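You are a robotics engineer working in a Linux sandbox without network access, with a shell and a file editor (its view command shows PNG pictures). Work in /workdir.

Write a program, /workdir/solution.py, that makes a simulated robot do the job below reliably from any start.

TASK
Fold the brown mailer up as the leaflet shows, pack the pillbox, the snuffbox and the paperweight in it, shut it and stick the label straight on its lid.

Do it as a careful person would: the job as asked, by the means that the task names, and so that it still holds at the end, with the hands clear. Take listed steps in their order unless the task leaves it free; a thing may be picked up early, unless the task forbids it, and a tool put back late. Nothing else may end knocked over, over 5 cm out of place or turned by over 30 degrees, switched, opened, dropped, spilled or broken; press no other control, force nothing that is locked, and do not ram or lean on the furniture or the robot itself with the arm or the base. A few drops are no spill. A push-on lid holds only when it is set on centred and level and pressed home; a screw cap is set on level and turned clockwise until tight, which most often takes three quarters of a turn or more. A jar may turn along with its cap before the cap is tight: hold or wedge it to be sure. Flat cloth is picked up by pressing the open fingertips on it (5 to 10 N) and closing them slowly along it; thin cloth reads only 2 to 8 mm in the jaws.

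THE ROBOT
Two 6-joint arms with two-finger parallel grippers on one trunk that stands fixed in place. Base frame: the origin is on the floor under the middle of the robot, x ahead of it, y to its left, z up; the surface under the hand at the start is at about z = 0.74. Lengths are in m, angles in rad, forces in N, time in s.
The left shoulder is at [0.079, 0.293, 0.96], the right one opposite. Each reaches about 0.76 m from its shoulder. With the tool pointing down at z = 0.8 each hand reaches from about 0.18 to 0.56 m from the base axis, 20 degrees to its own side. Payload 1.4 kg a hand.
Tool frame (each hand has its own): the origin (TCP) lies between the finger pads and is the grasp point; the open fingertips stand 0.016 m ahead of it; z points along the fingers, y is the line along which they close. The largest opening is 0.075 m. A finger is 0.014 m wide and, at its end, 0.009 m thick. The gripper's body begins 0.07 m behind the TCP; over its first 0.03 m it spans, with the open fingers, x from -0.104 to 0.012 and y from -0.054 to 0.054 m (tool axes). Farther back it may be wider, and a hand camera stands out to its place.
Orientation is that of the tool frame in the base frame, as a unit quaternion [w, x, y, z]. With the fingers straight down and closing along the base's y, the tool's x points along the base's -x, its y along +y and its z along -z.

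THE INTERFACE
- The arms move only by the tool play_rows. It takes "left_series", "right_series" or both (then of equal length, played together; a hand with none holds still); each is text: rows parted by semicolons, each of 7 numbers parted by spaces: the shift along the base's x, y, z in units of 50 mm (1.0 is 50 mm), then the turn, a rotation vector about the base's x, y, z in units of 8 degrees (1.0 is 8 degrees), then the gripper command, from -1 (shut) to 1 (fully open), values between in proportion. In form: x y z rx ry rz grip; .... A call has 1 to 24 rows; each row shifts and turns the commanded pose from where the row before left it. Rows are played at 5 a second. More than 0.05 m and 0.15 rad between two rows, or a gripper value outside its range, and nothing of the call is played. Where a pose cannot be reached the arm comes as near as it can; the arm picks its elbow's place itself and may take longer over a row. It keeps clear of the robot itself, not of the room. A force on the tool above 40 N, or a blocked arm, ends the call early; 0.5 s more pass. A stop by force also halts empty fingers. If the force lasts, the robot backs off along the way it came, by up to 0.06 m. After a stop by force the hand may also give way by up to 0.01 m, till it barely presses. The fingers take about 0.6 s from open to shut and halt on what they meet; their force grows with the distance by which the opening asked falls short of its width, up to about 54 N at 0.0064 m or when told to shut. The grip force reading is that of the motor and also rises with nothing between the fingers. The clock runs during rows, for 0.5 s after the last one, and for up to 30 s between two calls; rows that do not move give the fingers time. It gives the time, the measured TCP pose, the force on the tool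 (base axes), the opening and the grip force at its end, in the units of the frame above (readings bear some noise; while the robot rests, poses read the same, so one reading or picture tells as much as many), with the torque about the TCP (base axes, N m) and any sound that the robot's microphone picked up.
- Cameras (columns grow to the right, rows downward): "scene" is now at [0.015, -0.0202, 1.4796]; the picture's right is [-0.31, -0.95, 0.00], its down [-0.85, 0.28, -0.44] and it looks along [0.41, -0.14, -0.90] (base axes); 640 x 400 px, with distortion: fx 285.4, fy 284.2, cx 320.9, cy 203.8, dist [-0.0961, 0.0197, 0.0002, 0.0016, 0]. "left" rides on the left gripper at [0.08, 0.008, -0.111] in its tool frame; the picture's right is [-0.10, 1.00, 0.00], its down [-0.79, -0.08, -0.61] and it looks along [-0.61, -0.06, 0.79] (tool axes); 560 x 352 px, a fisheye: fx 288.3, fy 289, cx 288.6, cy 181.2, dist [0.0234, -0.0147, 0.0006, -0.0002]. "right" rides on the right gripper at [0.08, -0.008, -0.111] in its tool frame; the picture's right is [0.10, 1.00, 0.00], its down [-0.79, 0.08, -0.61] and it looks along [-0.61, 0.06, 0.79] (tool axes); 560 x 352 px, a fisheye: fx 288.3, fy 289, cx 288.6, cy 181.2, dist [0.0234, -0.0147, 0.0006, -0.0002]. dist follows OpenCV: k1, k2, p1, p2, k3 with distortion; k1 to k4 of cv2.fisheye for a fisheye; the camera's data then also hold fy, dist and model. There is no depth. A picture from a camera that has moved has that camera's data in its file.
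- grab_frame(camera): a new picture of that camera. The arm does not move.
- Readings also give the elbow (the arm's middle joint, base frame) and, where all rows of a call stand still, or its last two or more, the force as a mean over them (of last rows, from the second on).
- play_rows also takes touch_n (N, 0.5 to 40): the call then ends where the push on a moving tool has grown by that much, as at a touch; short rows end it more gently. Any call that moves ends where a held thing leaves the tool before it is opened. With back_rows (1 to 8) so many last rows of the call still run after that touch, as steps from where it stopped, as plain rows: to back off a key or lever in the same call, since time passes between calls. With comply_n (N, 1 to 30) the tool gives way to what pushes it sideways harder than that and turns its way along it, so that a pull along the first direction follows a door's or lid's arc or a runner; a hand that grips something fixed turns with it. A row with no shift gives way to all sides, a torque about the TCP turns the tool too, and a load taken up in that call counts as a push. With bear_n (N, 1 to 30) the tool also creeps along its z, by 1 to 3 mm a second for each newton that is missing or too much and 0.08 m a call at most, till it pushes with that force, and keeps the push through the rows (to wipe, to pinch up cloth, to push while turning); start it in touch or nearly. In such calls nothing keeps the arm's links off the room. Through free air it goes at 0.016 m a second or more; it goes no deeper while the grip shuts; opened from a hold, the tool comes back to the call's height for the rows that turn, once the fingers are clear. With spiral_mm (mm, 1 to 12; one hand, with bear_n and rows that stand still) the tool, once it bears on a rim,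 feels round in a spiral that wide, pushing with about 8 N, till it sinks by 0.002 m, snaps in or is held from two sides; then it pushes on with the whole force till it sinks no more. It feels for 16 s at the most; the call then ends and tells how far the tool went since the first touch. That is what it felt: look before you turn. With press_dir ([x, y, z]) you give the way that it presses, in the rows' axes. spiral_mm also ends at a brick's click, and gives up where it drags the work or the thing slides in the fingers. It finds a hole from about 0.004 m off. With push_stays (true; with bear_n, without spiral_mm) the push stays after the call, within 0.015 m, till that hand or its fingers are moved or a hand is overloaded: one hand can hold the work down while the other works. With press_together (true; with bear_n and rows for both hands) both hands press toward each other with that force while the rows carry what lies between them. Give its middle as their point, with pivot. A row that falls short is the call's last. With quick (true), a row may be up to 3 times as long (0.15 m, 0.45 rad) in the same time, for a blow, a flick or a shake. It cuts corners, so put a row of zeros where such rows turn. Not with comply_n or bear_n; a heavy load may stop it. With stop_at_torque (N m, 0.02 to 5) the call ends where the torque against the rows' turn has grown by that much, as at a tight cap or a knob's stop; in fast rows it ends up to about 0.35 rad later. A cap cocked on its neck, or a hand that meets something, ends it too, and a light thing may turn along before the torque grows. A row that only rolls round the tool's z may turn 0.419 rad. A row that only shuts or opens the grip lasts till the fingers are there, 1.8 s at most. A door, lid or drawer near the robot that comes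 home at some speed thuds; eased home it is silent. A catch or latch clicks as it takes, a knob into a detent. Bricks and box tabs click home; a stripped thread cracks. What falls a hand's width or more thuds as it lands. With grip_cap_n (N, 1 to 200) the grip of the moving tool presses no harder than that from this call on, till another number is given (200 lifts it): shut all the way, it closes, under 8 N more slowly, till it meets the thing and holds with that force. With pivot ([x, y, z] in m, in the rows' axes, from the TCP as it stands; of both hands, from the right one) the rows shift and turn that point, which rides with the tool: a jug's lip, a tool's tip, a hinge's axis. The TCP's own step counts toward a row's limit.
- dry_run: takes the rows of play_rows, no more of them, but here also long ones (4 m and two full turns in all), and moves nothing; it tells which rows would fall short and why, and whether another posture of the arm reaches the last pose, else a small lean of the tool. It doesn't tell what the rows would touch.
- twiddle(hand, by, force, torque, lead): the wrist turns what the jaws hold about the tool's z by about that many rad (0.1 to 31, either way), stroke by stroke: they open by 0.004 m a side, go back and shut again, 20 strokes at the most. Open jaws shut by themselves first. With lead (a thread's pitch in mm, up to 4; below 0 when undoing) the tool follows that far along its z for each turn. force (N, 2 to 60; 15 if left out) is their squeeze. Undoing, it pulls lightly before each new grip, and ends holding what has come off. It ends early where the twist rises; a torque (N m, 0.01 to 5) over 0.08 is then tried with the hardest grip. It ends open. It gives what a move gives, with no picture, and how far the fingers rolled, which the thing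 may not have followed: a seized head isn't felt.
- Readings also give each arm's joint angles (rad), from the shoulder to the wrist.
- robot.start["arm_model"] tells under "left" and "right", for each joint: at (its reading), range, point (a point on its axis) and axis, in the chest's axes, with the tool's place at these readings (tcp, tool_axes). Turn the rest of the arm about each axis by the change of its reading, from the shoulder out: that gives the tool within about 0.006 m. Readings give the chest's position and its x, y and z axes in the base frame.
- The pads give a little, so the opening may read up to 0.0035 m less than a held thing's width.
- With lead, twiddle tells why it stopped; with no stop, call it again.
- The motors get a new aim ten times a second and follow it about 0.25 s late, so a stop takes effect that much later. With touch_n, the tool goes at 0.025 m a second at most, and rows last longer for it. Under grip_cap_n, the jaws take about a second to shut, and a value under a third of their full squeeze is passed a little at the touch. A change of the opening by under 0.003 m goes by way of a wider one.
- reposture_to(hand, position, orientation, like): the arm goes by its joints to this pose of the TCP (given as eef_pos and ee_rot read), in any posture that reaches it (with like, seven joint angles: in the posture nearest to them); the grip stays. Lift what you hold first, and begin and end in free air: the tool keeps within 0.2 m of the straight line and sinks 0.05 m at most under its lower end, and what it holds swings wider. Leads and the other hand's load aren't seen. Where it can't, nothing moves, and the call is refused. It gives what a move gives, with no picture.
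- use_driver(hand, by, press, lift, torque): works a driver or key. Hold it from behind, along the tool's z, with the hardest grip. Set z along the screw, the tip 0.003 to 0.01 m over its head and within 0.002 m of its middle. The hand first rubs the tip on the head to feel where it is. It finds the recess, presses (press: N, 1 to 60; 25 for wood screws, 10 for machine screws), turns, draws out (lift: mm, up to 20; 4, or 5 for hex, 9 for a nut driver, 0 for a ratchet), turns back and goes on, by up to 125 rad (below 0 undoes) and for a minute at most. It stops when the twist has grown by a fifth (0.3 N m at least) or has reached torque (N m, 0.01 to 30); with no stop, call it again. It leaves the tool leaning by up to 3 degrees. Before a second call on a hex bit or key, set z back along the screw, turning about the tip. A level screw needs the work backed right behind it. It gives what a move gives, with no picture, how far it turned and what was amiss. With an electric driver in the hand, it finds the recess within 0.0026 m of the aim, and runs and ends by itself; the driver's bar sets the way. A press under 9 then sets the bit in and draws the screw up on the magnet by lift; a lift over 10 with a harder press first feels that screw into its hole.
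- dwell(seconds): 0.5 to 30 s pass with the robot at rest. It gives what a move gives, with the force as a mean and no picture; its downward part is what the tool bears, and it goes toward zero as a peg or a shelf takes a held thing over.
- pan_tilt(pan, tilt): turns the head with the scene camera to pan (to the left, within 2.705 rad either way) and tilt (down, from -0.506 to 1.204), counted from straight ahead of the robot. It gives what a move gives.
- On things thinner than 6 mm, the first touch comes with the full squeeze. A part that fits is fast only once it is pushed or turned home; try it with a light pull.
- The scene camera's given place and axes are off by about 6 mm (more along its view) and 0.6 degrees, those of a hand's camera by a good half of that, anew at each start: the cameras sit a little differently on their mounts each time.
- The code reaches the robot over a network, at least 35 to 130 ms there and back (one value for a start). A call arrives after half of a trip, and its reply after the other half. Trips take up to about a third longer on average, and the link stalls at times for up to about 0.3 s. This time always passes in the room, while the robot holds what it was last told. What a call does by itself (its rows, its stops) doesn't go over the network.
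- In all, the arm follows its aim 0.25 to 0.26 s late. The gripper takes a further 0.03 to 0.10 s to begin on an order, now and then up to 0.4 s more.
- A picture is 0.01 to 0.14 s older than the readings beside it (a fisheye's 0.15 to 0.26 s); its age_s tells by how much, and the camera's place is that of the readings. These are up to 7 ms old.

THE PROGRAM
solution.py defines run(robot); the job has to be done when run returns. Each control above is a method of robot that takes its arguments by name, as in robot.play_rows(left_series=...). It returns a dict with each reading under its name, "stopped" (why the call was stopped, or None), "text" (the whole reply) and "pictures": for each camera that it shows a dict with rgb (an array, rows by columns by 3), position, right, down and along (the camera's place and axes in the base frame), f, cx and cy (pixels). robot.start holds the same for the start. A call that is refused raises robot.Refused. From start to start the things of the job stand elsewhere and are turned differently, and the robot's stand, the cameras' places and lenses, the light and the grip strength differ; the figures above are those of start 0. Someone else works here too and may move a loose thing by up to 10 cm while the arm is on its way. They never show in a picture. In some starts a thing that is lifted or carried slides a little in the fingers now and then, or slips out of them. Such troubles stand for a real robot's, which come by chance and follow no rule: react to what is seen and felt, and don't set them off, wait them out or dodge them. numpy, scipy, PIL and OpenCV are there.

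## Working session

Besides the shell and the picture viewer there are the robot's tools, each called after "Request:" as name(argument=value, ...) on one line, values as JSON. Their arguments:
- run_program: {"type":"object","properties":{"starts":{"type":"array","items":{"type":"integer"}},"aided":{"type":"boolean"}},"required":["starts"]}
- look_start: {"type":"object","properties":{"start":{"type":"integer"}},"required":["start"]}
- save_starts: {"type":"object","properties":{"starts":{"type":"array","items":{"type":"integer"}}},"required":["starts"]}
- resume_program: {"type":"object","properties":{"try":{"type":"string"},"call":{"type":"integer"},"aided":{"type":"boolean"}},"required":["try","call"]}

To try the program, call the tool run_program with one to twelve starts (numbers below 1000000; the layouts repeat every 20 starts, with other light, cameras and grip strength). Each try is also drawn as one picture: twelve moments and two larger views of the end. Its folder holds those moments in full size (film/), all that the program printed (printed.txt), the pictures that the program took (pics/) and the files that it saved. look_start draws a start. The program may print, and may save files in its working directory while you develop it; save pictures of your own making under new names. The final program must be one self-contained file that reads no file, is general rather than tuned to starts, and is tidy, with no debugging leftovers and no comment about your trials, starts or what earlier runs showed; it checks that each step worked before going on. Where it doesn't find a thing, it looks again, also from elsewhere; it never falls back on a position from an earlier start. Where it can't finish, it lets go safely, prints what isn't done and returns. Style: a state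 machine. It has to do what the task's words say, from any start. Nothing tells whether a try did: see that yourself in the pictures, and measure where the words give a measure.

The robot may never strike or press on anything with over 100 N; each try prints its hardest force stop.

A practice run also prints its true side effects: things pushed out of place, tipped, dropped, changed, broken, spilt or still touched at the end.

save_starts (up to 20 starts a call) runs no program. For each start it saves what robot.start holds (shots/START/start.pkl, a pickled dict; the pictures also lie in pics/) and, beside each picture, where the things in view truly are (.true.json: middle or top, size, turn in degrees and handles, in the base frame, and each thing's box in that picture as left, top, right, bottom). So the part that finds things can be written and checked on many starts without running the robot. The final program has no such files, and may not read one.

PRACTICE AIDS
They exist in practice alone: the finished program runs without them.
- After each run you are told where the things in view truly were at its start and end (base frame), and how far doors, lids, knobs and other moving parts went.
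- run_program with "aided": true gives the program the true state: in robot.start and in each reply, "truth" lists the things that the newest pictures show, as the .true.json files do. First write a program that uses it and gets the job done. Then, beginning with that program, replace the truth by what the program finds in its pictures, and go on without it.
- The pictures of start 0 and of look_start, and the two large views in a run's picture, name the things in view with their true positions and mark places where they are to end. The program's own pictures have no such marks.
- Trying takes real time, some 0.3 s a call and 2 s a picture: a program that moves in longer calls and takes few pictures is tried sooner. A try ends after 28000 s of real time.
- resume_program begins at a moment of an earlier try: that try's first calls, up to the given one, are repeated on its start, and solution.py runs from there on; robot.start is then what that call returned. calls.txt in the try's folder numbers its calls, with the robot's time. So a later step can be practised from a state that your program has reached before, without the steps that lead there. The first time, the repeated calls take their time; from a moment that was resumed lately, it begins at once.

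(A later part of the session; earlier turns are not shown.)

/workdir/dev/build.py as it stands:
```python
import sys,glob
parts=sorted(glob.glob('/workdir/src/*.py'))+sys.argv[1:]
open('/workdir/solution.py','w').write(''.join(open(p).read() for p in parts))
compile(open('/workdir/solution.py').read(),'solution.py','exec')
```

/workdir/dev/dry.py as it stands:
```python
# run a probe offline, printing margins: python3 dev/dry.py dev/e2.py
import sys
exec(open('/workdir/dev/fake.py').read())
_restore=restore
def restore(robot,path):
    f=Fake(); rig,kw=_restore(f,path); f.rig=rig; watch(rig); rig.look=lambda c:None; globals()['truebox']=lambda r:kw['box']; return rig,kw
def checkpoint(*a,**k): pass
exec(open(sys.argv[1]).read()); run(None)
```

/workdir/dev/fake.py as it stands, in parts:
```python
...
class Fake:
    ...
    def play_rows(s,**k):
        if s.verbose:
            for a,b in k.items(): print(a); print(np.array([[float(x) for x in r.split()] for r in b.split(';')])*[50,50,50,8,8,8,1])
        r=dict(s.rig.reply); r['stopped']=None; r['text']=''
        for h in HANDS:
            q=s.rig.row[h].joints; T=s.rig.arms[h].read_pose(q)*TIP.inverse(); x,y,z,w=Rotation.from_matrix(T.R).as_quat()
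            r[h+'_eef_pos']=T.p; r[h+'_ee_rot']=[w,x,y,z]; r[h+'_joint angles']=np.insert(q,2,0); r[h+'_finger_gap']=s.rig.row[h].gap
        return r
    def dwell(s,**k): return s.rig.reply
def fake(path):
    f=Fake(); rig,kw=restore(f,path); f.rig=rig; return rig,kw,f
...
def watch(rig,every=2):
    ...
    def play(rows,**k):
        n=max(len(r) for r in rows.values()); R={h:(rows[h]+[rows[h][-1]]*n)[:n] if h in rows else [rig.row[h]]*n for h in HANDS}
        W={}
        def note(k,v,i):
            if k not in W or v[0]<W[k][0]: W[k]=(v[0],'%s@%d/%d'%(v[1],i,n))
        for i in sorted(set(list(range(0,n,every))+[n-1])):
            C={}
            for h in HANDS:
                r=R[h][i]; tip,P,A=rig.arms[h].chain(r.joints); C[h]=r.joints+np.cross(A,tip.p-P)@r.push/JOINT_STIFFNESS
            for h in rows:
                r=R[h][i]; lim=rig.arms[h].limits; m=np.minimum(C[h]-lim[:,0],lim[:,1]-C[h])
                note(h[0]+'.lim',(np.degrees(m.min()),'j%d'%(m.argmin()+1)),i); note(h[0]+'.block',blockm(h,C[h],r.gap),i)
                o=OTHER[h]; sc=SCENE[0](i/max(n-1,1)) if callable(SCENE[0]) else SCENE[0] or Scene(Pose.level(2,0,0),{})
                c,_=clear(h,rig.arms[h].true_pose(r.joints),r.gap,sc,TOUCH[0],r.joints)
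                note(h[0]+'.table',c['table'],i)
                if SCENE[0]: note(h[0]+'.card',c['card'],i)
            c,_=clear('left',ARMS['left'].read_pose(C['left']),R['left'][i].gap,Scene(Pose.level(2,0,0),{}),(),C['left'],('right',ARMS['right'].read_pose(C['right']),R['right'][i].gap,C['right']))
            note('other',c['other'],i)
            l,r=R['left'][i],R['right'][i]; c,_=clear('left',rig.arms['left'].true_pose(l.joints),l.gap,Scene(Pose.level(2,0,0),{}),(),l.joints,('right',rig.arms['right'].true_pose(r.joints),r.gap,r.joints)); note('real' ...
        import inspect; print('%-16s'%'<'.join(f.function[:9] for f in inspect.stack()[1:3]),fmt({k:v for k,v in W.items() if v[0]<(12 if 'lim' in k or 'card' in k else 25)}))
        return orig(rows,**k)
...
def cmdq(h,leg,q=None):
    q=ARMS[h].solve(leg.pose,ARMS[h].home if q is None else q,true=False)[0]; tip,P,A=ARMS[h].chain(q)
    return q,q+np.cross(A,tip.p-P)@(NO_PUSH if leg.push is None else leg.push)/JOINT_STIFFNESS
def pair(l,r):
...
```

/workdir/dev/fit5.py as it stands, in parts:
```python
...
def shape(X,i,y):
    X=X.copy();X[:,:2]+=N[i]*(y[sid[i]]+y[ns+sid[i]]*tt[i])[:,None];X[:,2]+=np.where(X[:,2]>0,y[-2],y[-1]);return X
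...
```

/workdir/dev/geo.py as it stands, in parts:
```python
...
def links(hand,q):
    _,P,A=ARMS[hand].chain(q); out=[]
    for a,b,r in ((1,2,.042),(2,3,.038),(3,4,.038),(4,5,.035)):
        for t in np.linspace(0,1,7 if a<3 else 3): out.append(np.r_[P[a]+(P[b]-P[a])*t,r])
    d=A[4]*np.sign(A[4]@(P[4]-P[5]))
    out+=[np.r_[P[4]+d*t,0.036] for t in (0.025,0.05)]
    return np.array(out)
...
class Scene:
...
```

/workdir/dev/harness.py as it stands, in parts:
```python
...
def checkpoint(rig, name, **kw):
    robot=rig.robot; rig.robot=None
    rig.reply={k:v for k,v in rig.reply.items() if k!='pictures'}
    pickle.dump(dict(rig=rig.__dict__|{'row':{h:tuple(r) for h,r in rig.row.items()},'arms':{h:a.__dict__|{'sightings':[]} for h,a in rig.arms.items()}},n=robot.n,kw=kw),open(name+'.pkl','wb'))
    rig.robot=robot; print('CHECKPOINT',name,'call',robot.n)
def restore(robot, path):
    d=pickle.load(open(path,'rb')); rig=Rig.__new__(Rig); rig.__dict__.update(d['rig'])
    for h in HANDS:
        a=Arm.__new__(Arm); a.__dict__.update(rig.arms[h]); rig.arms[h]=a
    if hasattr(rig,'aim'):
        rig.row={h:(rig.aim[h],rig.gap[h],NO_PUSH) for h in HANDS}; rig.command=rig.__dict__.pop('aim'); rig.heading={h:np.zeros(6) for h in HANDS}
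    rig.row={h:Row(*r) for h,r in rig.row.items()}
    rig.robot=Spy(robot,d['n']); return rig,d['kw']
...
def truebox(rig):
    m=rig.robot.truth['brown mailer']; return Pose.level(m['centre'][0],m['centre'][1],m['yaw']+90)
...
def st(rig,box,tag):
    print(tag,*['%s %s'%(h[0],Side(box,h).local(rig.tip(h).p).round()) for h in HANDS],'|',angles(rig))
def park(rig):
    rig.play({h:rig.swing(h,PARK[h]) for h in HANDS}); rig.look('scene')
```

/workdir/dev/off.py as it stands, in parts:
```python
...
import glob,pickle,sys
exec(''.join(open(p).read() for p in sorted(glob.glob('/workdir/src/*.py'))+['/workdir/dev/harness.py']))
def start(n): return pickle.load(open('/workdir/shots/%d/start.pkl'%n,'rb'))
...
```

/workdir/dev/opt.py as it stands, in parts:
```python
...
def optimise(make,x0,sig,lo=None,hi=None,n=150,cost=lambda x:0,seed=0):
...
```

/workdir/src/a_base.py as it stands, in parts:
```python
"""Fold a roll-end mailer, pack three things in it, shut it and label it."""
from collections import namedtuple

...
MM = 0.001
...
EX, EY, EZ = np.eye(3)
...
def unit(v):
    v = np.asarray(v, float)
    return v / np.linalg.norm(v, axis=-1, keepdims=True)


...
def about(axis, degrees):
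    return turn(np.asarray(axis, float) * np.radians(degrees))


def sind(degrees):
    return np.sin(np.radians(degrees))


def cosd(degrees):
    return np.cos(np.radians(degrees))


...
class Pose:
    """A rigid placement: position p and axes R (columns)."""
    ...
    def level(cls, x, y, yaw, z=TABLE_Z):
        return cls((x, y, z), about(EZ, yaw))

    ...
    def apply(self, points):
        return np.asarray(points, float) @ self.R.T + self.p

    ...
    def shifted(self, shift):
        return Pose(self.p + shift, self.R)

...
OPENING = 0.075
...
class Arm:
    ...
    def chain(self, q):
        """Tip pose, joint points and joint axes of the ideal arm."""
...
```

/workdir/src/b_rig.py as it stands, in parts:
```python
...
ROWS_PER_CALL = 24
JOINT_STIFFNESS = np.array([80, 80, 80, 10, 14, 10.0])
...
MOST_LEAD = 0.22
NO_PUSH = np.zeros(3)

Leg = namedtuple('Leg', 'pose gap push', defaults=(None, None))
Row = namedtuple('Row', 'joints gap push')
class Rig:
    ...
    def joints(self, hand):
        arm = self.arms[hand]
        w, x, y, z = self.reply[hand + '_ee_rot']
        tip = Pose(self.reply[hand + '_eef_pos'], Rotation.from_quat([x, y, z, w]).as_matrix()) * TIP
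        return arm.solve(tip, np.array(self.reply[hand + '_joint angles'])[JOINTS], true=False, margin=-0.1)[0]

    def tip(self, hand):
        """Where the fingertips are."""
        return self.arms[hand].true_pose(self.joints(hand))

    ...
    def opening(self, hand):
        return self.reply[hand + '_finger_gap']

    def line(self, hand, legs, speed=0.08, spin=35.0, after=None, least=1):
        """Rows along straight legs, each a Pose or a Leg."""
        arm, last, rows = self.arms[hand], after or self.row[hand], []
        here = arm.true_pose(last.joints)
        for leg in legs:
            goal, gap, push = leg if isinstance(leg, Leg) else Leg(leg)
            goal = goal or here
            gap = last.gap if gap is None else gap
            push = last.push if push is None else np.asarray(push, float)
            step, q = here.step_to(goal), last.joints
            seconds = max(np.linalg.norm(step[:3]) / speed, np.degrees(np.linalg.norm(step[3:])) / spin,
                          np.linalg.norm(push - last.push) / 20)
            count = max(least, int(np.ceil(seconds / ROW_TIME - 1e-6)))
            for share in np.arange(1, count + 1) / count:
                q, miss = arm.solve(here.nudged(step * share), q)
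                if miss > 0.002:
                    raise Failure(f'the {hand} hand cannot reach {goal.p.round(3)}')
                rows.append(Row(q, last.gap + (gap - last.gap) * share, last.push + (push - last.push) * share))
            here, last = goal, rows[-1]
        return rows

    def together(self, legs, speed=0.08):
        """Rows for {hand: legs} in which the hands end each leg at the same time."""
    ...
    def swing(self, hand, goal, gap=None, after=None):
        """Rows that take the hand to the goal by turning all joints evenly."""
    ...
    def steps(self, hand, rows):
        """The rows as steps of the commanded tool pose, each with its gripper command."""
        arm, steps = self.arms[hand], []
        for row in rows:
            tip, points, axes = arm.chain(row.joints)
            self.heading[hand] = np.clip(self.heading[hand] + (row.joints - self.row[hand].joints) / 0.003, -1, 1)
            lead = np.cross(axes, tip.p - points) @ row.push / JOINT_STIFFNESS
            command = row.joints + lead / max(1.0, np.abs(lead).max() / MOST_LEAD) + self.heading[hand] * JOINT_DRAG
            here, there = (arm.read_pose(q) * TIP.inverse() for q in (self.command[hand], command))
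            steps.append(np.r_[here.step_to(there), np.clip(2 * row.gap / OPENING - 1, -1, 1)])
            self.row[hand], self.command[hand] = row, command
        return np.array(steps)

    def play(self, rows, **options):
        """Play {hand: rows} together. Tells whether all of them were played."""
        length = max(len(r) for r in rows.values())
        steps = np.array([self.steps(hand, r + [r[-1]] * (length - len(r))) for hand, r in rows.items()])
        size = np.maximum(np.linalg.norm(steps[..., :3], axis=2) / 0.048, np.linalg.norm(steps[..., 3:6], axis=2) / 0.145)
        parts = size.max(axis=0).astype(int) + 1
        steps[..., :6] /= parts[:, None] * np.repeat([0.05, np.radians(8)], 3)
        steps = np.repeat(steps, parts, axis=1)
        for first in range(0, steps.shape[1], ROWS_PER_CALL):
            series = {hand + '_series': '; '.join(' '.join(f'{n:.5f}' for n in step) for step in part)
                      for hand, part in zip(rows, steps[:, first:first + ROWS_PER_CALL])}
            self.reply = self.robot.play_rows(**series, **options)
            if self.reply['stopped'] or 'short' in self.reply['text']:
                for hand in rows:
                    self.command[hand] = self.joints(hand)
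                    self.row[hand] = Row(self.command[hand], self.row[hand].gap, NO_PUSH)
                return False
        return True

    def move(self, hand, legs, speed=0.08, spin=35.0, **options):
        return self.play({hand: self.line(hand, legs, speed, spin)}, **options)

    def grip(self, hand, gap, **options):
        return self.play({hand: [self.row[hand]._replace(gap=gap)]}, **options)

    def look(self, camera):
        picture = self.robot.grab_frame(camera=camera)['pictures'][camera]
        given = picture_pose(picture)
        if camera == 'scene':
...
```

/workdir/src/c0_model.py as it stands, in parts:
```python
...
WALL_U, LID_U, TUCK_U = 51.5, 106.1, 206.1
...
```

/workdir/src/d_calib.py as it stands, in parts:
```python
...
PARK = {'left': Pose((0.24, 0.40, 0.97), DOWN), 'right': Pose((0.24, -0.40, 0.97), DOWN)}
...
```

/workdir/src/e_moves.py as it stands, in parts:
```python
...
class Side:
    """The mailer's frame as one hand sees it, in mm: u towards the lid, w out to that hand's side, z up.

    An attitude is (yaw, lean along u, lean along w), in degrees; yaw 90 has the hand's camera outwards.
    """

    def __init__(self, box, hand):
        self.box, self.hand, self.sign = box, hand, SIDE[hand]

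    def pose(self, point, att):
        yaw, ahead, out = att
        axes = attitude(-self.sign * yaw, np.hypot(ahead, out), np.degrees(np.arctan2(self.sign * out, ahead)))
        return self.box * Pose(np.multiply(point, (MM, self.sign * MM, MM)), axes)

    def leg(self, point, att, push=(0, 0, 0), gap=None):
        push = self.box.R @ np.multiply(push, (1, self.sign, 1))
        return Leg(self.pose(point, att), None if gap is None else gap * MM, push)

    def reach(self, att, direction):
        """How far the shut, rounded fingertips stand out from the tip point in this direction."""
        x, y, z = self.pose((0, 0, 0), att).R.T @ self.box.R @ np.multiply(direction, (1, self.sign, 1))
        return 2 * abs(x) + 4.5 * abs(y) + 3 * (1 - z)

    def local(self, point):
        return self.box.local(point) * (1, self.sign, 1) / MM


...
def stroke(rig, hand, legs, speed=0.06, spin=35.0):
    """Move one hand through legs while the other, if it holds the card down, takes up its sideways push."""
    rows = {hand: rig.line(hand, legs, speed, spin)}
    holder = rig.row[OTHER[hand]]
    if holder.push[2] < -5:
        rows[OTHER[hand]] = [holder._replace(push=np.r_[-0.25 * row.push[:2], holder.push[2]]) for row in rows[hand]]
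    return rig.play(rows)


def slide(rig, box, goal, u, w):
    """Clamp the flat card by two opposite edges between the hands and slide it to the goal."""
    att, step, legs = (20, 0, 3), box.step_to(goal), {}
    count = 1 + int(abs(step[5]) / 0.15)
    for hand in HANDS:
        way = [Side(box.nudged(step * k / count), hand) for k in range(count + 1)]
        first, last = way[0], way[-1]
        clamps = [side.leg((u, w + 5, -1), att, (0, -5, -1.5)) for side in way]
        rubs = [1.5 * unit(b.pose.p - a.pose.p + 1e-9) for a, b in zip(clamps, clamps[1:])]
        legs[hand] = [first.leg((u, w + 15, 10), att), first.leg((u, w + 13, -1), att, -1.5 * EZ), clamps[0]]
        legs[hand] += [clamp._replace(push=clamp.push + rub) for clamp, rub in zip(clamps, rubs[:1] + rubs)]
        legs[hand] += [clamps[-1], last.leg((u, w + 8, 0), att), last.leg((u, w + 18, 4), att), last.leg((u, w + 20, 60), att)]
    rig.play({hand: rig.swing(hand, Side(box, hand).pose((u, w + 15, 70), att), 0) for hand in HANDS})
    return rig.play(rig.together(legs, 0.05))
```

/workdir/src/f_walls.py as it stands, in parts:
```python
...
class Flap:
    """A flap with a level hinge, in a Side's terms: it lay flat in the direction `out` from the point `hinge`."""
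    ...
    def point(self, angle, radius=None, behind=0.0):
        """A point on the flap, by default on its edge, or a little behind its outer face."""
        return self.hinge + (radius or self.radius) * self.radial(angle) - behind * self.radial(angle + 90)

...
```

```bash
cd /workdir
python3 - <<'E'
import re
s=open('src/b_rig.py').read()
s=s.replace("NO_PUSH = np.zeros(3)","NO_PUSH = np.zeros(6)")
s=s.replace("lead = np.cross(axes, tip.p - points) @ row.push / JOINT_STIFFNESS","lead = np.c_[np.cross(axes, tip.p - points), axes] @ row.push / JOINT_STIFFNESS")
s=s.replace("np.linalg.norm(push - last.push) / 20)","np.linalg.norm(push[:3] - last.push[:3]) / 20)")
old=s[s.index("    def play(self, rows"):s.index("    def move(self")]
new='''    def play(self, rows, **options):
        """Play {hand: rows} together. Tells whether all of them were played."""
        length = max(len(r) for r in rows.values())
        rows = {hand: r + [r[-1]] * (length - len(r)) for hand, r in rows.items()}
        commands, steps = zip(*(self.steps(hand, r) for hand, r in rows.items()))
        steps = np.array(steps)
        size = np.maximum(np.linalg.norm(steps[..., :3], axis=2) / 0.048, np.linalg.norm(steps[..., 3:6], axis=2) / 0.145)
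        parts = size.max(axis=0).astype(int) + 1
        steps[..., :6] /= parts[:, None] * np.repeat([0.05, np.radians(8)], 3)
        steps, source = np.repeat(steps, parts, axis=1), np.repeat(np.arange(length), parts)
        for first in range(0, steps.shape[1], ROWS_PER_CALL):
            series = {hand + '_series': '; '.join(' '.join(f'{n:.5f}' for n in step) for step in part)
                      for hand, part in zip(rows, steps[:, first:first + ROWS_PER_CALL])}
            self.reply = self.robot.play_rows(**series, **options)
            short = re.search(r'out of reach.*?row (\\d+)', self.reply['text'])
            if self.reply['stopped']:
                for hand in rows:
                    self.command[hand] = self.joints(hand)
                    self.row[hand] = Row(self.command[hand], self.row[hand].gap, NO_PUSH)
                return False
            if short:
                last = source[first + int(short.group(1)) - 1]
                for hand, command in zip(rows, commands):
                    self.row[hand], self.command[hand] = rows[hand][last], command[last]
                return False
        return True

'''
s=s.replace(old,new)
s=s.replace('''        """The rows as steps of the commanded tool pose, each with its gripper command."""
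        arm, steps = self.arms[hand], []''','''        """The joint commands for the rows, and the steps of the tool pose and gripper commands that give them."""
        arm, commands, steps = self.arms[hand], [], []''')
s=s.replace('''            self.row[hand], self.command[hand] = row, command
        return np.array(steps)''','''            commands.append(command)
            self.row[hand], self.command[hand] = row, command
        return commands, steps''')
open('src/b_rig.py','w').write(s)
s=open('src/a_base.py').read()
s=s.replace('from collections import','import re\nfrom collections import')
open('src/a_base.py','w').write(s)
s=open('src/e_moves.py').read()
s=s.replace('''    def leg(self, point, att, push=(0, 0, 0), gap=None):
        push = self.box.R @ np.multiply(push, (1, self.sign, 1))
        return Leg(self.pose(point, att), None if gap is None else gap * MM, push)
''','''    def vector(self, parts):
        return self.box.R @ np.multiply(parts, (1, self.sign, 1))

    def wrench(self, push, lever=(0, 0, 0)):
        """Force and torque at the tip point for a push that acts `lever` away from it."""
        return np.r_[self.vector(push), np.cross(self.vector(lever) * MM, self.vector(push))]

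    def leg(self, point, att, push=(0, 0, 0), gap=None):
        return Leg(self.pose(point, att), None if gap is None else gap * MM, self.wrench(push))
''')
s=s.replace("self.pose((0, 0, 0), att).R.T @ self.box.R @ np.multiply(direction, (1, self.sign, 1))","self.pose((0, 0, 0), att).R.T @ self.vector(direction)")
s=s.replace("np.r_[-0.25 * row.push[:2], holder.push[2]]","np.r_[-0.25 * row.push[:2], holder.push[2:]]")
s=s.replace("rubs = [1.5 * unit(b.pose.p - a.pose.p + 1e-9) for","rubs = [np.r_[1.5 * unit(b.pose.p - a.pose.p + 1e-9), 0, 0, 0] for")
open('src/e_moves.py','w').write(s)
s=open('dev/fake.py').read()
s=s.replace("C[h]=r.joints+np.cross(A,tip.p-P)@r.push/JOINT_STIFFNESS","d=np.c_[np.cross(A,tip.p-P),A]@r.push/JOINT_STIFFNESS; C[h]=r.joints+d/max(1,np.abs(d).max()/MOST_LEAD)")
s=s.replace("q+np.cross(A,tip.p-P)@(NO_PUSH","q+np.c_[np.cross(A,tip.p-P),A]@(NO_PUSH")
open('dev/fake.py','w').write(s)
s=open('dev/harness.py').read()
s=s.replace("    rig.row={h:Row(*r) for h,r in rig.row.items()}","    rig.row={h:Row(r[0],r[1],np.r_[r[2],0,0,0][:6]) for h,r in rig.row.items()}")
open('dev/harness.py','w').write(s)
E
cat > dev/e2.py <<'E'
def pry(rig,S,w,top,cap=12,N=20,T=6):
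    h=S.hand; gap=73; c=np.array([-75.5,w,0.5]); att=(90,-2.2,0)
    A=np.array([40,0,0]); B=-A
    rows=rig.swing(h,S.pose(c+60*EZ,att),gap*MM)
    p0=S.pose(c,att)
    rows+=rig.line(h,[S.leg(c+10*EZ,att)],after=rows[-1])
    rows+=rig.line(h,[S.leg(c,att,-4*EZ),Leg(p0,None,S.wrench(-N*EZ,A)+S.wrench(-3*EZ,B))],0.04,after=rows[-1])
    rig.play({h:rows}); st(rig,S.box,'down')
    rig.grip(h,0,grip_cap_n=cap); st(rig,S.box,'shut %.1f %.1f'%(rig.opening(h)*1000,rig.reply[h+'_grip_force']))
    piv=S.box.apply((-0.040,0,0.003)); p0=p0.shifted(S.vector((2,0,0))*MM)
    def leg(a,k=1):
        R=about(S.box.R[:,1],a); s=min(a/14,1)*k
        rad=np.array([-cosd(a),0,sind(a)]); n=np.array([sind(a),0,cosd(a)])
        return Leg(Pose(piv+R@(p0.p-piv),R@p0.R),None,S.wrench(-N*EZ,-37*rad)+S.wrench(T*s*n,34*rad))
    for aa in ((4,9,15),(22,top)):
        rig.move(h,[leg(a) for a in aa]); st(rig,S.box,'a=%d gap %.1f %.1f'%(aa[-1],rig.opening(h)*1000,rig.reply[h+'_grip_force']))
    rig.move(h,[leg(top*0.5,0),Leg(None,push=NO_PUSH)]); rig.grip(h,OPENING,grip_cap_n=200)
    rig.move(h,[S.leg(c+(0,0,70),att)]); st(rig,S.box,'off')
def run(robot):
    rig,kw=restore(robot,'/workdir/runs/036_start16/p4.pkl'); box=kw['box']
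    L,R=Side(box,'left'),Side(box,'right')
    rig.play({'right':rig.swing('right',R.pose((-75,40,120),(90,0,0)),OPENING)}); rig.look('right')
    pry(rig,R,45,28)
    park(rig); st(rig,box,'end')
    checkpoint(rig,'p5',box=truebox(rig))
E
python3 dev/dry.py dev/e2.py && python3 dev/build.py dev/harness.py dev/e2.py
```

```text
run<<module>     r.lim 10(j4@0/15)
pry<run          
down l [-156.  397.  230.] r [-76.  45.   0.] | 
grip<pry         
shut 0.0 42.6 l [-156.  397.  230.] r [-76.  45.   0.] | 
move<pry         
a=15 gap 0.0 42.6 l [-156.  397.  230.] r [-73.  45.   9.] | 
move<pry         
a=28 gap 0.0 42.6 l [-156.  397.  230.] r [-71.  45.  17.] | 
move<pry         
grip<pry         
move<pry         
off l [-156.  397.  230.] r [-75.  45.  71.] | 
park<run         l.lim 10(j4@0/15) r.lim 9(j4@14/15)
end l [-156.  397.  230.] r [-128.  403.  230.] | 
```

Request:
resume_program(try="036_start16", call=90, aided=true)

```text
start 16: the program ran to its end; ended at 205 s after 11 calls; force stops 0; side effects: none; picture: runs/039_start16/film.png
truly, at the start (base frame, m): brown mailer middle [0.369, -0.034, 0.741], turned -101.0 degrees; pillbox middle [0.295, 0.306, 0.751], turned -124.0 degrees; brown mailer inside top [0.373, -0.035, 0.743], turned -101.0 degrees; snuffbox middle [0.502, 0.289, 0.751], turned -43.0 degrees; paperweight middle [0.364, 0.264, 0.751], turned -109.0 degrees; label middle [0.346, -0.382, 0.815], turned -68.0 degrees; label feeder middle [0.388, -0.365, 0.777], turned -68.0 degrees; brown mailer left front ear middle [0.316, 0.096, 0.741], turned to -0.0 degrees (shut 90.0, open 0.0); brown mailer left inner wall middle [0.406, 0.149, 0.741], turned to -0.0 degrees (shut 90.0, open 0.0); brown mailer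 left wall top middle [0.4, 0.12, 0.741], turned to -0.0 degrees (shut 90.0, open 0.0); brown mailer left outer wall middle [0.394, 0.09, 0.741], turned to -0.0 degrees (shut 90.0, open 0.0); brown mailer front wall middle [0.292, -0.018, 0.741], turned to 0.0 degrees (shut 90.0, open 0.0); brown mailer left back ear middle [0.469, 0.066, 0.741], turned to 0.0 degrees (shut 90.0, open 0.0); brown mailer right inner wall middle [0.333, -0.217, 0.741], turned to 0.0 degrees (shut 90.0, open 0.0); brown mailer back wall middle [0.447, -0.049, 0.741], turned to -0.0 degrees (shut 90.0, open 0.0); brown mailer right wall top middle [0.339, -0.188, 0.741], turned to -0.0 degrees (shut 90.0, open 0.0)
truly, at the end (base frame, m): brown mailer middle [0.376, -0.002, 0.741], turned -93.0 degrees; pillbox middle [0.295, 0.306, 0.751], turned -124.0 degrees; brown mailer inside top [0.38, -0.002, 0.743], turned -93.0 degrees; snuffbox middle [0.502, 0.289, 0.751], turned -43.0 degrees; paperweight middle [0.364, 0.264, 0.751], turned -109.0 degrees; label middle [0.346, -0.382, 0.815], turned -68.0 degrees; label feeder middle [0.388, -0.365, 0.777], turned -68.0 degrees; brown mailer right inner wall middle [0.366, -0.188, 0.742], turned to -0.0 degrees (shut 90.0, open 0.0); brown mailer left inner wall middle [0.385, 0.185, 0.742], turned to -0.0 degrees (shut 90.0, open 0.0); brown mailer right wall top middle [0.368, -0.158, 0.742], turned to -0.0 degrees (shut 90.0, open 0.0); brown mailer left wall top middle [0.384, 0.155, 0.742], turned to 0.3 degrees (shut 90.0, open 0.0); brown mailer right front ear middle [0.292, -0.115, 0.742], turned to 0.1 degrees (shut 90.0, open 0.0); brown mailer left front ear middle [0.304, 0.119, 0.742], turned to 1.2 degrees (shut 90.0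, open 0.0); brown mailer right lid wing middle [0.453, -0.112, 0.842], turned to 10.6 degrees (shut 90.0, open 0.0); brown mailer right outer wall middle [0.369, -0.128, 0.742], turned to 0.1 degrees (shut 90.0, open 0.0); brown mailer left outer wall middle [0.382, 0.124, 0.742], turned to 0.2 degrees (shut 90.0, open 0.0)
truly, parts that move: brown mailer left front ear turns from 90 (shut) to 0 (open) degrees: -0 at the start, -0 to 1.3 on the way, 1.2 at the end; brown mailer left inner wall turns from 90 (shut) to 0 (open) degrees: -0 at the start, -0 to -0 on the way, -0 at the end; brown mailer left wall top turns from 90 (shut) to 0 (open) degrees: -0 at the start, -0 to 0.4 on the way, 0.3 at the end; brown mailer left outer wall turns from 90 (shut) to 0 (open) degrees: -0 at the start, -0 to 0.2 on the way, 0.2 at the end; brown mailer front wall turns from 90 (shut) to 0 (open) degrees: 0 at the start, 0 to 0.2 on the way, 0.2 at the end; brown mailer left back ear turns from 90 (shut) to 0 (open) degrees: 0 at the start, 0 to 0 on the way, 0 at the end; brown mailer right inner wall turns from 90 (shut) to 0 (open) degrees: 0 at the start, 0 to 0 on the way, -0 at the end; brown mailer back wall turns from 90 (shut) to 0 (open) degrees: -0 at the start, -0 to 77.6 on the way, 70.8 at the end
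down l [-157.  398.  232.] r [-80.  47.  -2.] | B=77 LFe=1 lid=1 RBe=-1 Rlidw=10 | box [382  -2 741] -2 t0
shut 61.5 9.9 l [-157.  398.  232.] r [-79.  47.  -2.] | B=77 LFe=1 lid=1 RBe=-1 Rlidw=10 | box [379  -2 741] -3 t0
a=15 gap 47.5 0.1 l [-157.  398.  232.] r [-71.  47.   6.] | B=77 LFe=1 lid=1 RBe=-1 Rlidw=10 | box [378  -2 741] -3 t0
a=28 gap 27.2 0.1 l [-157.  398.  232.] r [-63.  46.   8.] | B=71 LFe=1 RBe=-1 Rlidw=10 | box [376  -2 741] -3 t0
off l [-157.  398.  232.] r [-76.  45.  68.] | B=70 LFe=1 RBe=-1 Rlidw=10 | box [376  -2 741] -3 t0
end l [-157.  398.  232.] r [-130.  402.  228.] | LFe=1 Rlidw=10 | box [376  -2 741] -3 t0
CHECKPOINT p5 call 101
```

```bash
cd /workdir
cat > dev/g1.py <<'E'
exec(open('/workdir/dev/opt.py').read())
box=Pose.level(0.40,0,0);L,R=Side(box,'left'),Side(box,'right')
def tipped(a):
    piv=np.array([WALL_U,0,0])*MM; Rm=about(EY,a); return box*Pose(piv-Rm@piv,Rm)
B=82
def make(x):
    tw,tr,ty,ta,to,pw,pl=x
    f=Flap((WALL_U,tw,1.4),EX,tr); att=(ty,ta,to); S=[]
    n=np.array([cosd(pl),0,sind(pl)])
    for a,u in ((0,-116),(22,-116),(22,-87)):
        T=L.leg(f.point(B-a,tr,-1.4-L.reach(att,EX)),att)
        P=R.leg(np.array([u,pw,27])+35*n,(90,-pl,0),gap=70)
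        S.append((Scene(tipped(a),{'back':B}),{'left':(T,('lid','left wing')),'right':(P,())}))
    for a in (40,70,100):
        g=Flap((-58,pw,1.4),-EX,35)
        S.append((Scene(box,{'back':B}),{'right':(R.leg(g.point(a),(90,a-90,0),(0,0,-3)),())}))
    return S
optimise(make,(50,120,45,-25,35,55,50),(8,8,15,6,6,8,2),(20,110,-60,-50,0,25,48),(70,150,110,0,60,75,55),n=150)
E
python3 dev/g1.py
```

```text
best -19.1 [ 38. 115.  88. -42.   5.  70.  50.] r.block -10(link@3) r.card -2(link@5) l.card 16(finger/lid@0)
```

```bash
cd /workdir && python3 - <<'E'
s=open('src/e_moves.py').read()
s=s.replace('''        yaw, ahead, out = att
''','''        yaw, ahead, out, pitch = (*att, 0)[:4]
''').replace("(MM, self.sign * MM, MM)), axes)","(MM, self.sign * MM, MM)), about(EY, pitch) @ axes)")
s=s.replace("in degrees; yaw 90 has the hand's camera outwards.","in degrees; yaw 90 has the hand's camera outwards.\n    A fourth angle, if given, pitches the hand so placed towards the lid.")
open('src/e_moves.py','w').write(s)
E
cat > dev/g1.py <<'E'
exec(open('/workdir/dev/opt.py').read())
B=82
def make(x):
    tw,tr,ty,ta,to,pw,pl,po,bx=x
    box=Pose.level(bx/1000,0,0);L,R=Side(box,'left'),Side(box,'right')
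    def tipped(a):
        piv=np.array([WALL_U,0,0])*MM; Rm=about(EY,a); return box*Pose(piv-Rm@piv,Rm)
    f=Flap((WALL_U,tw,1.4),EX,tr); att=(ty,ta,to); S=[]
    n=np.array([cosd(pl),0,sind(pl)])
    for a,u in ((0,-116),(22,-116),(22,-87)):
        T=L.leg(f.point(B-a,tr,-1.4-L.reach(att,EX)),att)
        P=R.leg(np.array([u,pw,27])+35*n,(90,0,po,-pl),gap=70)
        S.append((Scene(tipped(a),{'back':B}),{'left':(T,('lid','left wing')),'right':(P,())}))
    for a in (40,70,100):
        g=Flap((-58,pw,1.4),-EX,35)
        S.append((Scene(box,{'back':B}),{'right':(R.leg(g.point(a),(90,0,po,a-90),(0,0,-3)),())}))
    return S
for bx in (385,400):
  optimise(make,(40,115,80,-40,10,65,48,20,bx),(8,8,15,6,6,8,2,6,0),(20,110,-60,-50,0,25,45,0,0),(70,150,110,0,60,72,55,45,500),n=130)
E
python3 dev/g1.py
```

```text
best -29.4 [ 51. 112.  88. -50.   4.  25.  49.   4. 385.] r.block -21(link@3) r.card 1(link@5) l.card 18(finger/lid@0)
best -20.6 [ 20. 113.  90. -45.   5.  72.  45.  30. 400.] r.block -12(link@3) r.card -1(link@5) r.reach 11(c3@3) l.card 17(finger/lid@0)
```

```bash
cd /workdir && cat > dev/g1.py <<'E'
exec(open('/workdir/dev/opt.py').read())
box=Pose.level(0.40,0,0);L,R=Side(box,'left'),Side(box,'right')
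g=Flap((-58,60,1.4),-EX,35)
for att in ((90,0,0,-50),(90,0,30,-45),(90,0,0,10),(90,0,30,10)):
    leg=R.leg(g.point(att[3]+90),att); q,c=cmdq('right',leg); print(att,leg.pose.p*1000,np.degrees(q)); print((ARMS['right'].chain(q)[1]*1000).round().tolist()); print((links('right',q)[13:]*1000).round().tolist())
E
python3 dev/g1.py
```

```text
(90, 0, 0, -50) [315.2 -60.  763.9] [ 67.9  34.6 134.2 -13.  135.2 -32.3]
[[60.0, -300.0, 919.0], [68.0, -282.0, 960.0], [124.0, -143.0, 1177.0], [164.0, -44.0, 949.0], [189.0, 17.0, 897.0], [202.0, -16.0, 858.0]]
[[164.0, -44.0, 949.0, 38.0], [164.0, -44.0, 949.0, 38.0], [177.0, -13.0, 923.0, 38.0], [189.0, 17.0, 897.0, 38.0], [189.0, 17.0, 897.0, 35.0], [196.0, 1.0, 878.0, 35.0], [202.0, -16.0, 858.0, 35.0], [198.0, 38.0, 907.0, 36.0], [206.0, 60.0, 918.0, 36.0]]
(90, 0, 30, -45) [317.3 -60.  766.1] [ 55.2  28.9 159.7 -59.8 102.6 -53.5]
[[60.0, -300.0, 919.0], [72.0, -284.0, 960.0], [144.0, -179.0, 1191.0], [157.0, -160.0, 940.0], [204.0, -93.0, 924.0], [212.0, -95.0, 872.0]]
[[157.0, -160.0, 940.0, 38.0], [157.0, -160.0, 940.0, 38.0], [181.0, -127.0, 932.0, 38.0], [204.0, -93.0, 924.0, 38.0], [204.0, -93.0, 924.0, 35.0], [208.0, -94.0, 898.0, 35.0], [212.0, -95.0, 872.0, 35.0], [213.0, -80.0, 944.0, 36.0], [222.0, -67.0, 963.0, 36.0]]
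(90, 0, 0, 10) [348.1 -60.  775.9] [ 41.6  46.5  83.8  57.2  83.4 -48.8]
[[60.0, -300.0, 919.0], [75.0, -287.0, 960.0], [218.0, -159.0, 1142.0], [387.0, -10.0, 1029.0], [409.0, 10.0, 950.0], [374.0, -16.0, 921.0]]
[[387.0, -10.0, 1029.0, 38.0], [387.0, -10.0, 1029.0, 38.0], [398.0, 0.0, 990.0, 38.0], [409.0, 10.0, 950.0, 38.0], [409.0, 10.0, 950.0, 35.0], [391.0, -3.0, 935.0, 35.0], [374.0, -16.0, 921.0, 35.0], [427.0, 26.0, 947.0, 36.0], [446.0, 43.0, 944.0, 36.0]]
(90, 0, 30, 10) [348.1 -60.  775.9] [ 30.4  32.4 109.7  29.7  59.5 -54.7]
[[60.0, -300.0, 919.0], [77.0, -290.0, 960.0], [199.0, -218.0, 1183.0], [370.0, -118.0, 1026.0], [413.0, -93.0, 959.0], [374.0, -95.0, 923.0]]
[[370.0, -118.0, 1026.0, 38.0], [370.0, -118.0, 1026.0, 38.0], [392.0, -106.0, 992.0, 38.0], [413.0, -93.0, 959.0, 38.0], [413.0, -93.0, 959.0, 35.0], [393.0, -94.0, 941.0, 35.0], [374.0, -95.0, 923.0, 35.0], [434.0, -81.0, 962.0, 36.0], [456.0, -68.0, 966.0, 36.0]]
```

```bash
cd /workdir && cat >> src/f_walls.py <<'E'


def pinch_up_front(rig, box, back):
    """Tip the blank back by its lid, pinch the raised front edge and bend the front wall up against the table."""
    tipper, pincher = Side(box, 'left'), Side(box, 'right')
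    lid, att = Flap((WALL_U, 35, 1.4), EX, 118), (88, -42, 5)
    tips = [tipper.leg(lid.point(back - a, behind=-1.4 - tipper.reach(att, EX)), att) for a in (-10, 0, 7, 14, 20)]
    lean, gap, w = 42, 60, 65
    jaws, across = (90, 0, 15, -lean), np.array([cosd(lean), 0, sind(lean)]) * gap / 2
    before, under = np.array([-116, w, 37.6]), np.array([-77, w, 37.6])
    rig.play({'left': rig.swing('left', tips[0].pose.shifted(tipper.vector((-20, 30, 40)) * MM), 0)})
    rig.move('left', tips[:1])
    rows = rig.swing('right', pincher.pose(before + across + (10, 20, 70), jaws), gap * MM)
    rig.play({'right': rows + rig.line('right', [pincher.leg(before + across, jaws)], after=rows[-1])})
    rig.move('left', tips[1:], 0.04); st(rig,box,'tipped')
    rig.move('right', [pincher.leg(under + across, jaws)], 0.04); st(rig,box,'under')
    rig.play({'left': rig.line('left', tips[-2::-1], 0.05), 'right': rig.line('right', [Leg(None), Leg(None), pincher.leg(under, jaws, gap=0)], 0.02)}); st(rig,box,'pinched')
    rig.move('left', [tips[0].pose.shifted(tipper.vector((-20, 90, 70)) * MM)], 0.15)
    wall = Flap((-58, w, 2), -EX, 31)

    def leg(angle, bend=1.0):
        return Leg(pincher.pose(wall.point(angle), jaws[:3] + (angle - 90,)), None,
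                   pincher.wrench(-3.5 * bend * EZ, wall.hinge + 103 * EX - wall.point(angle)))

    rig.move('right', [leg(a) for a in (52, 60, 70, 80, 92)], 0.04, 25); st(rig,box,'up')
    rig.robot.dwell(seconds=3)
    rig.move('right', [leg(80, 0.5), leg(65, 0), leg(55, 0)], 0.04, 25); st(rig,box,'back')
    rig.grip('right', 0.035)
    rig.move('right', [pincher.pose(wall.point(55, 75) + 10 * EZ, jaws[:3] + (-35,))], 0.08); st(rig,box,'off')
E
cat > dev/e2.py <<'E'
def run(robot):
    rig,kw=restore(robot,'/workdir/runs/036_start16/p4.pkl'); box=kw['box']
    goal=Pose.level(0.402,0,0)
    slide(rig,box,goal,-25,214); park(rig); box=truebox(rig) if rig.robot.truth else goal; st(rig,box,'slid')
    checkpoint(rig,'p4',box=box)
    pinch_up_front(rig,box,77)
    park(rig); st(rig,box,'end')
    checkpoint(rig,'p5',box=truebox(rig))
E
python3 dev/dry.py dev/e2.py && python3 dev/build.py dev/harness.py dev/e2.py
```

```text
slide<run        
slide<run        
park<run         l.lim 10(j4@8/9) r.lim 9(j4@8/9)
slid l [-162.  400.  230.] r [-162.  400.  230.] | 
pinch_up_<run    
move<pinch_up_   
pinch_up_<run    r.block 7(body@21/22) other -16(links@12/22) real 3(links@12/22)
move<pinch_up_   
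tipped l [111.  35. 103.] r [-94.  65.  58.] | 
move<pinch_up_   r.block 14(body@0/5) other 24(links@4/5)
under l [111.  35. 103.] r [-55.  65.  58.] | 
pinch_up_<run    r.block 19(link@9/10) other 21(links@2/10)
pinched l [ 52.  35. 120.] r [-77.  65.  38.] | 
move<pinch_up_   
move<pinch_up_   r.block 18(link@0/11) other -9(olink@6/11) real 3(olink@6/11)
up l [ 32. 125. 190.] r [-57.  65.  33.] | 
move<pinch_up_   other -15(olink@4/8) real 2(olink@4/8)
back l [ 32. 125. 190.] r [-76.  65.  27.] | 
grip<pinch_up_   other 14(olink@0/1)
move<pinch_up_   r.block 19(body@3/4) other 16(olink@0/4)
off l [ 32. 125. 190.] r [-101.   65.   73.] | 
park<run         l.lim 10(j4@15/16) r.lim 9(j4@15/16)
end l [-162.  400.  230.] r [-162.  400.  230.] | 
```

```bash
cd /workdir && python3 - <<'E'
s=open('src/f_walls.py').read()
a='''    rig.play({'left': rig.swing('left', tips[0].pose.shifted(tipper.vector((-20, 30, 40)) * MM), 0)})
    rig.move('left', tips[:1])
'''
s=s.replace(a,'')
s=s.replace('''    rig.move('left', tips[1:], 0.04); st''','''    aside = tips[0].pose.shifted(tipper.vector((-15, 130, 20)) * MM)
    rows = rig.swing('left', aside, 0)
    rig.play({'left': rows + rig.line('left', tips[:1], 0.12, after=rows[-1])})
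    rig.move('left', tips[1:], 0.04); st''')
s=s.replace("rig.move('left', [tips[0].pose.shifted(tipper.vector((-20, 90, 70)) * MM)], 0.15)","rig.move('left', [aside], 0.15); rig.play({'left': rig.swing('left', PARK['left'])})")
s=s.replace("(88, -42, 5)","(80, -38, 20)")
open('src/f_walls.py','w').write(s)
E
python3 dev/dry.py dev/e2.py && python3 dev/build.py dev/harness.py dev/e2.py
```

```text
slide<run        
slide<run        
park<run         l.lim 10(j4@8/9) r.lim 9(j4@8/9)
slid l [-162.  400.  230.] r [-162.  400.  230.] | 
pinch_up_<run    r.block 7(body@21/22)
pinch_up_<run    
move<pinch_up_   
tipped l [111.  35. 104.] r [-94.  65.  58.] | 
move<pinch_up_   r.block 14(body@0/5)
under l [111.  35. 104.] r [-55.  65.  58.] | 
pinch_up_<run    r.block 19(link@9/10)
pinched l [ 51.  35. 120.] r [-77.  65.  38.] | 
move<pinch_up_   
pinch_up_<run    l.lim 10(j4@13/14)
move<pinch_up_   r.block 18(link@0/11)
up l [-162.  400.  230.] r [-57.  65.  33.] | 
move<pinch_up_   
back l [-162.  400.  230.] r [-76.  65.  27.] | 
grip<pinch_up_   
move<pinch_up_   r.block 19(body@3/4)
off l [-162.  400.  230.] r [-101.   65.   73.] | 
park<run         l.lim 10(j4@0/16) r.lim 9(j4@15/16)
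end l [-162.  400.  230.] r [-162.  400.  230.] | 
```

Request:
resume_program(try="036_start16", call=90, aided=true)

```text
start 16: the program ran to its end; ended at 229 s after 19 calls; force stops 0; side effects: none; picture: runs/040_start16/film.png
truly, at the start (base frame, m): brown mailer middle [0.369, -0.034, 0.741], turned -101.0 degrees; pillbox middle [0.295, 0.306, 0.751], turned -124.0 degrees; brown mailer inside top [0.373, -0.035, 0.743], turned -101.0 degrees; snuffbox middle [0.502, 0.289, 0.751], turned -43.0 degrees; paperweight middle [0.364, 0.264, 0.751], turned -109.0 degrees; label middle [0.346, -0.382, 0.815], turned -68.0 degrees; label feeder middle [0.388, -0.365, 0.777], turned -68.0 degrees; brown mailer left front ear middle [0.316, 0.096, 0.741], turned to -0.0 degrees (shut 90.0, open 0.0); brown mailer left inner wall middle [0.406, 0.149, 0.741], turned to -0.0 degrees (shut 90.0, open 0.0); brown mailer left wall top middle [0.4, 0.12, 0.741], turned to -0.0 degrees (shut 90.0, open 0.0); brown mailer left outer wall middle [0.394, 0.09, 0.741], turned to -0.0 degrees (shut 90.0, open 0.0); brown mailer front wall middle [0.292, -0.018, 0.741], turned to 0.0 degrees (shut 90.0, open 0.0); brown mailer left back ear middle [0.469, 0.066, 0.741], turned to 0.0 degrees (shut 90.0, open 0.0); brown mailer right inner wall middle [0.333, -0.217, 0.741], turned to 0.0 degrees (shut 90.0, open 0.0); brown mailer back wall middle [0.447, -0.049, 0.741], turned to -0.0 degrees (shut 90.0, open 0.0); brown mailer right wall top middle [0.339, -0.188, 0.741], turned to -0.0 degrees (shut 90.0, open 0.0)
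truly, at the end (base frame, m): brown mailer middle [0.411, -0.001, 0.741], turned -90.0 degrees; pillbox middle [0.295, 0.306, 0.751], turned -124.0 degrees; brown mailer inside top [0.415, -0.001, 0.743], turned -90.0 degrees; snuffbox middle [0.502, 0.289, 0.751], turned -43.0 degrees; paperweight middle [0.364, 0.264, 0.751], turned -109.0 degrees; label middle [0.346, -0.382, 0.815], turned -68.0 degrees; label feeder middle [0.388, -0.365, 0.777], turned -68.0 degrees; brown mailer left inner wall middle [0.41, 0.186, 0.742], turned to -0.0 degrees (shut 90.0, open 0.0); brown mailer right inner wall middle [0.413, -0.188, 0.742], turned to -0.0 degrees (shut 90.0, open 0.0); brown mailer right front ear middle [0.335, -0.119, 0.742], turned to 0.0 degrees (shut 90.0, open 0.0); brown mailer right wall top middle [0.413, -0.158, 0.742], turned to -0.0 degrees (shut 90.0, open 0.0); brown mailer left wall top middle [0.41, 0.156, 0.742], turned to 0.3 degrees (shut 90.0, open 0.0); brown mailer left front ear middle [0.333, 0.115, 0.742], turned to 1.3 degrees (shut 90.0, open 0.0); brown mailer right outer wall middle [0.412, -0.127, 0.742], turned to 0.1 degrees (shut 90.0, open 0.0); brown mailer left outer wall middle [0.41, 0.125, 0.742], turned to 0.1 degrees (shut 90.0, open 0.0); brown mailer right lid wing middle [0.496, -0.107, 0.842], turned to 10.7 degrees (shut 90.0, open 0.0)
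truly, parts that move: brown mailer left front ear turns from 90 (shut) to 0 (open) degrees: -0 at the start, -0 to 1.3 on the way, 1.3 at the end; brown mailer left inner wall turns from 90 (shut) to 0 (open) degrees: -0 at the start, -0 to -0 on the way, -0 at the end; brown mailer left wall top turns from 90 (shut) to 0 (open) degrees: -0 at the start, -0 to 0.4 on the way, 0.3 at the end; brown mailer left outer wall turns from 90 (shut) to 0 (open) degrees: -0 at the start, -0 to 0.3 on the way, 0.1 at the end; brown mailer front wall turns from 90 (shut) to 0 (open) degrees: 0 at the start, 0 to 0 on the way, 0 at the end; brown mailer left back ear turns from 90 (shut) to 0 (open) degrees: 0 at the start, -2.7 to 0 on the way, -2.7 at the end; brown mailer right inner wall turns from 90 (shut) to 0 (open) degrees: 0 at the start, 0 to 0 on the way, -0 at the end; brown mailer back wall turns from 90 (shut) to 0 (open) degrees: -0 at the start, -0 to 76.9 on the way, 69.8 at the end
slid l [-175.  397.  231.] r [-149.  405.  229.] | LFe=1 Rlidw=10 | box [400  -2 741] -2 t0
CHECKPOINT p4 call 95
tipped l [111.  35. 105.] r [-95.  66.  57.] | B=70 LBe=-2 Llidw=2 Rlidw=10 | box [402  -2 753] -2 t13
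under l [111.  35. 105.] r [-56.  67.  57.] | B=70 LBe=-2 Llidw=2 Rlidw=10 | box [412  -1 749] 1 t8
pinched l [ 50.  34. 119.] r [-78.  66.  36.] | B=69 LBe=-2 Llidw=2 Rlidw=10 | box [411  -1 741] 0 t0
up l [-176.  397.  231.] r [-73.  76.  24.] | B=69 LFe=1 RBe=-1 Rlidw=10 | box [411  -1 741] 0 t0
back l [-176.  397.  231.] r [-77.  66.  26.] | B=69 LFe=1 RBe=-1 Rlidw=10 | box [411  -1 741] 0 t0
off l [-176.  397.  231.] r [-103.   66.   72.] | B=69 LFe=1 RBe=-1 Rlidw=10 | box [411  -1 741] 0 t0
end l [-176.  397.  231.] r [-147.  404.  229.] | LFe=1 Rlidw=10 | box [411  -1 741] 0 t0
CHECKPOINT p5 call 109
```

```bash
cd /workdir
sed -i 's/for a in (-10, 0, 7, 14, 20)/for a in (-10, 0, 8, 16, 23.5)/; s/w, 37.6\]), np.array(\[-77, w, 37.6\])/w, 22]), np.array([-77, w, 22])/; s/wall = Flap((-58, w, 2), -EX, 31)/wall = Flap((-60, w, 2), -EX, 25)/' src/f_walls.py
cat > dev/e2.py <<'E'
def run(robot):
    rig,kw=restore(robot,'/workdir/runs/040_start16/p4.pkl'); box=kw['box']
    pinch_up_front(rig,box,77)
    park(rig); st(rig,box,'end')
    checkpoint(rig,'p5',box=truebox(rig))
E
python3 dev/dry.py dev/e2.py | grep -v '^move<pinch_up_ *$' && python3 dev/build.py dev/harness.py dev/e2.py
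```

```text
pinch_up_<run    r.block 0(link@21/22)
pinch_up_<run    
tipped l [117.  35. 100.] r [-94.  65.  42.] | 
move<pinch_up_   r.block 6(link@0/5)
under l [117.  35. 100.] r [-55.  65.  42.] | 
pinch_up_<run    r.block 11(motor@9/10)
pinched l [ 51.  35. 120.] r [-77.  65.  22.] | 
pinch_up_<run    l.lim 10(j4@13/14)
move<pinch_up_   r.block 14(motor@0/10)
up l [-174.  396.  230.] r [-59.  65.  27.] | 
back l [-174.  396.  230.] r [-74.  65.  22.] | 
grip<pinch_up_   
move<pinch_up_   r.block 14(body@3/4)
off l [-174.  396.  230.] r [-103.   65.   73.] | 
park<run         l.lim 10(j4@0/16) r.lim 9(j4@15/16)
end l [-174.  396.  230.] r [-146.  403.  230.] | 
```

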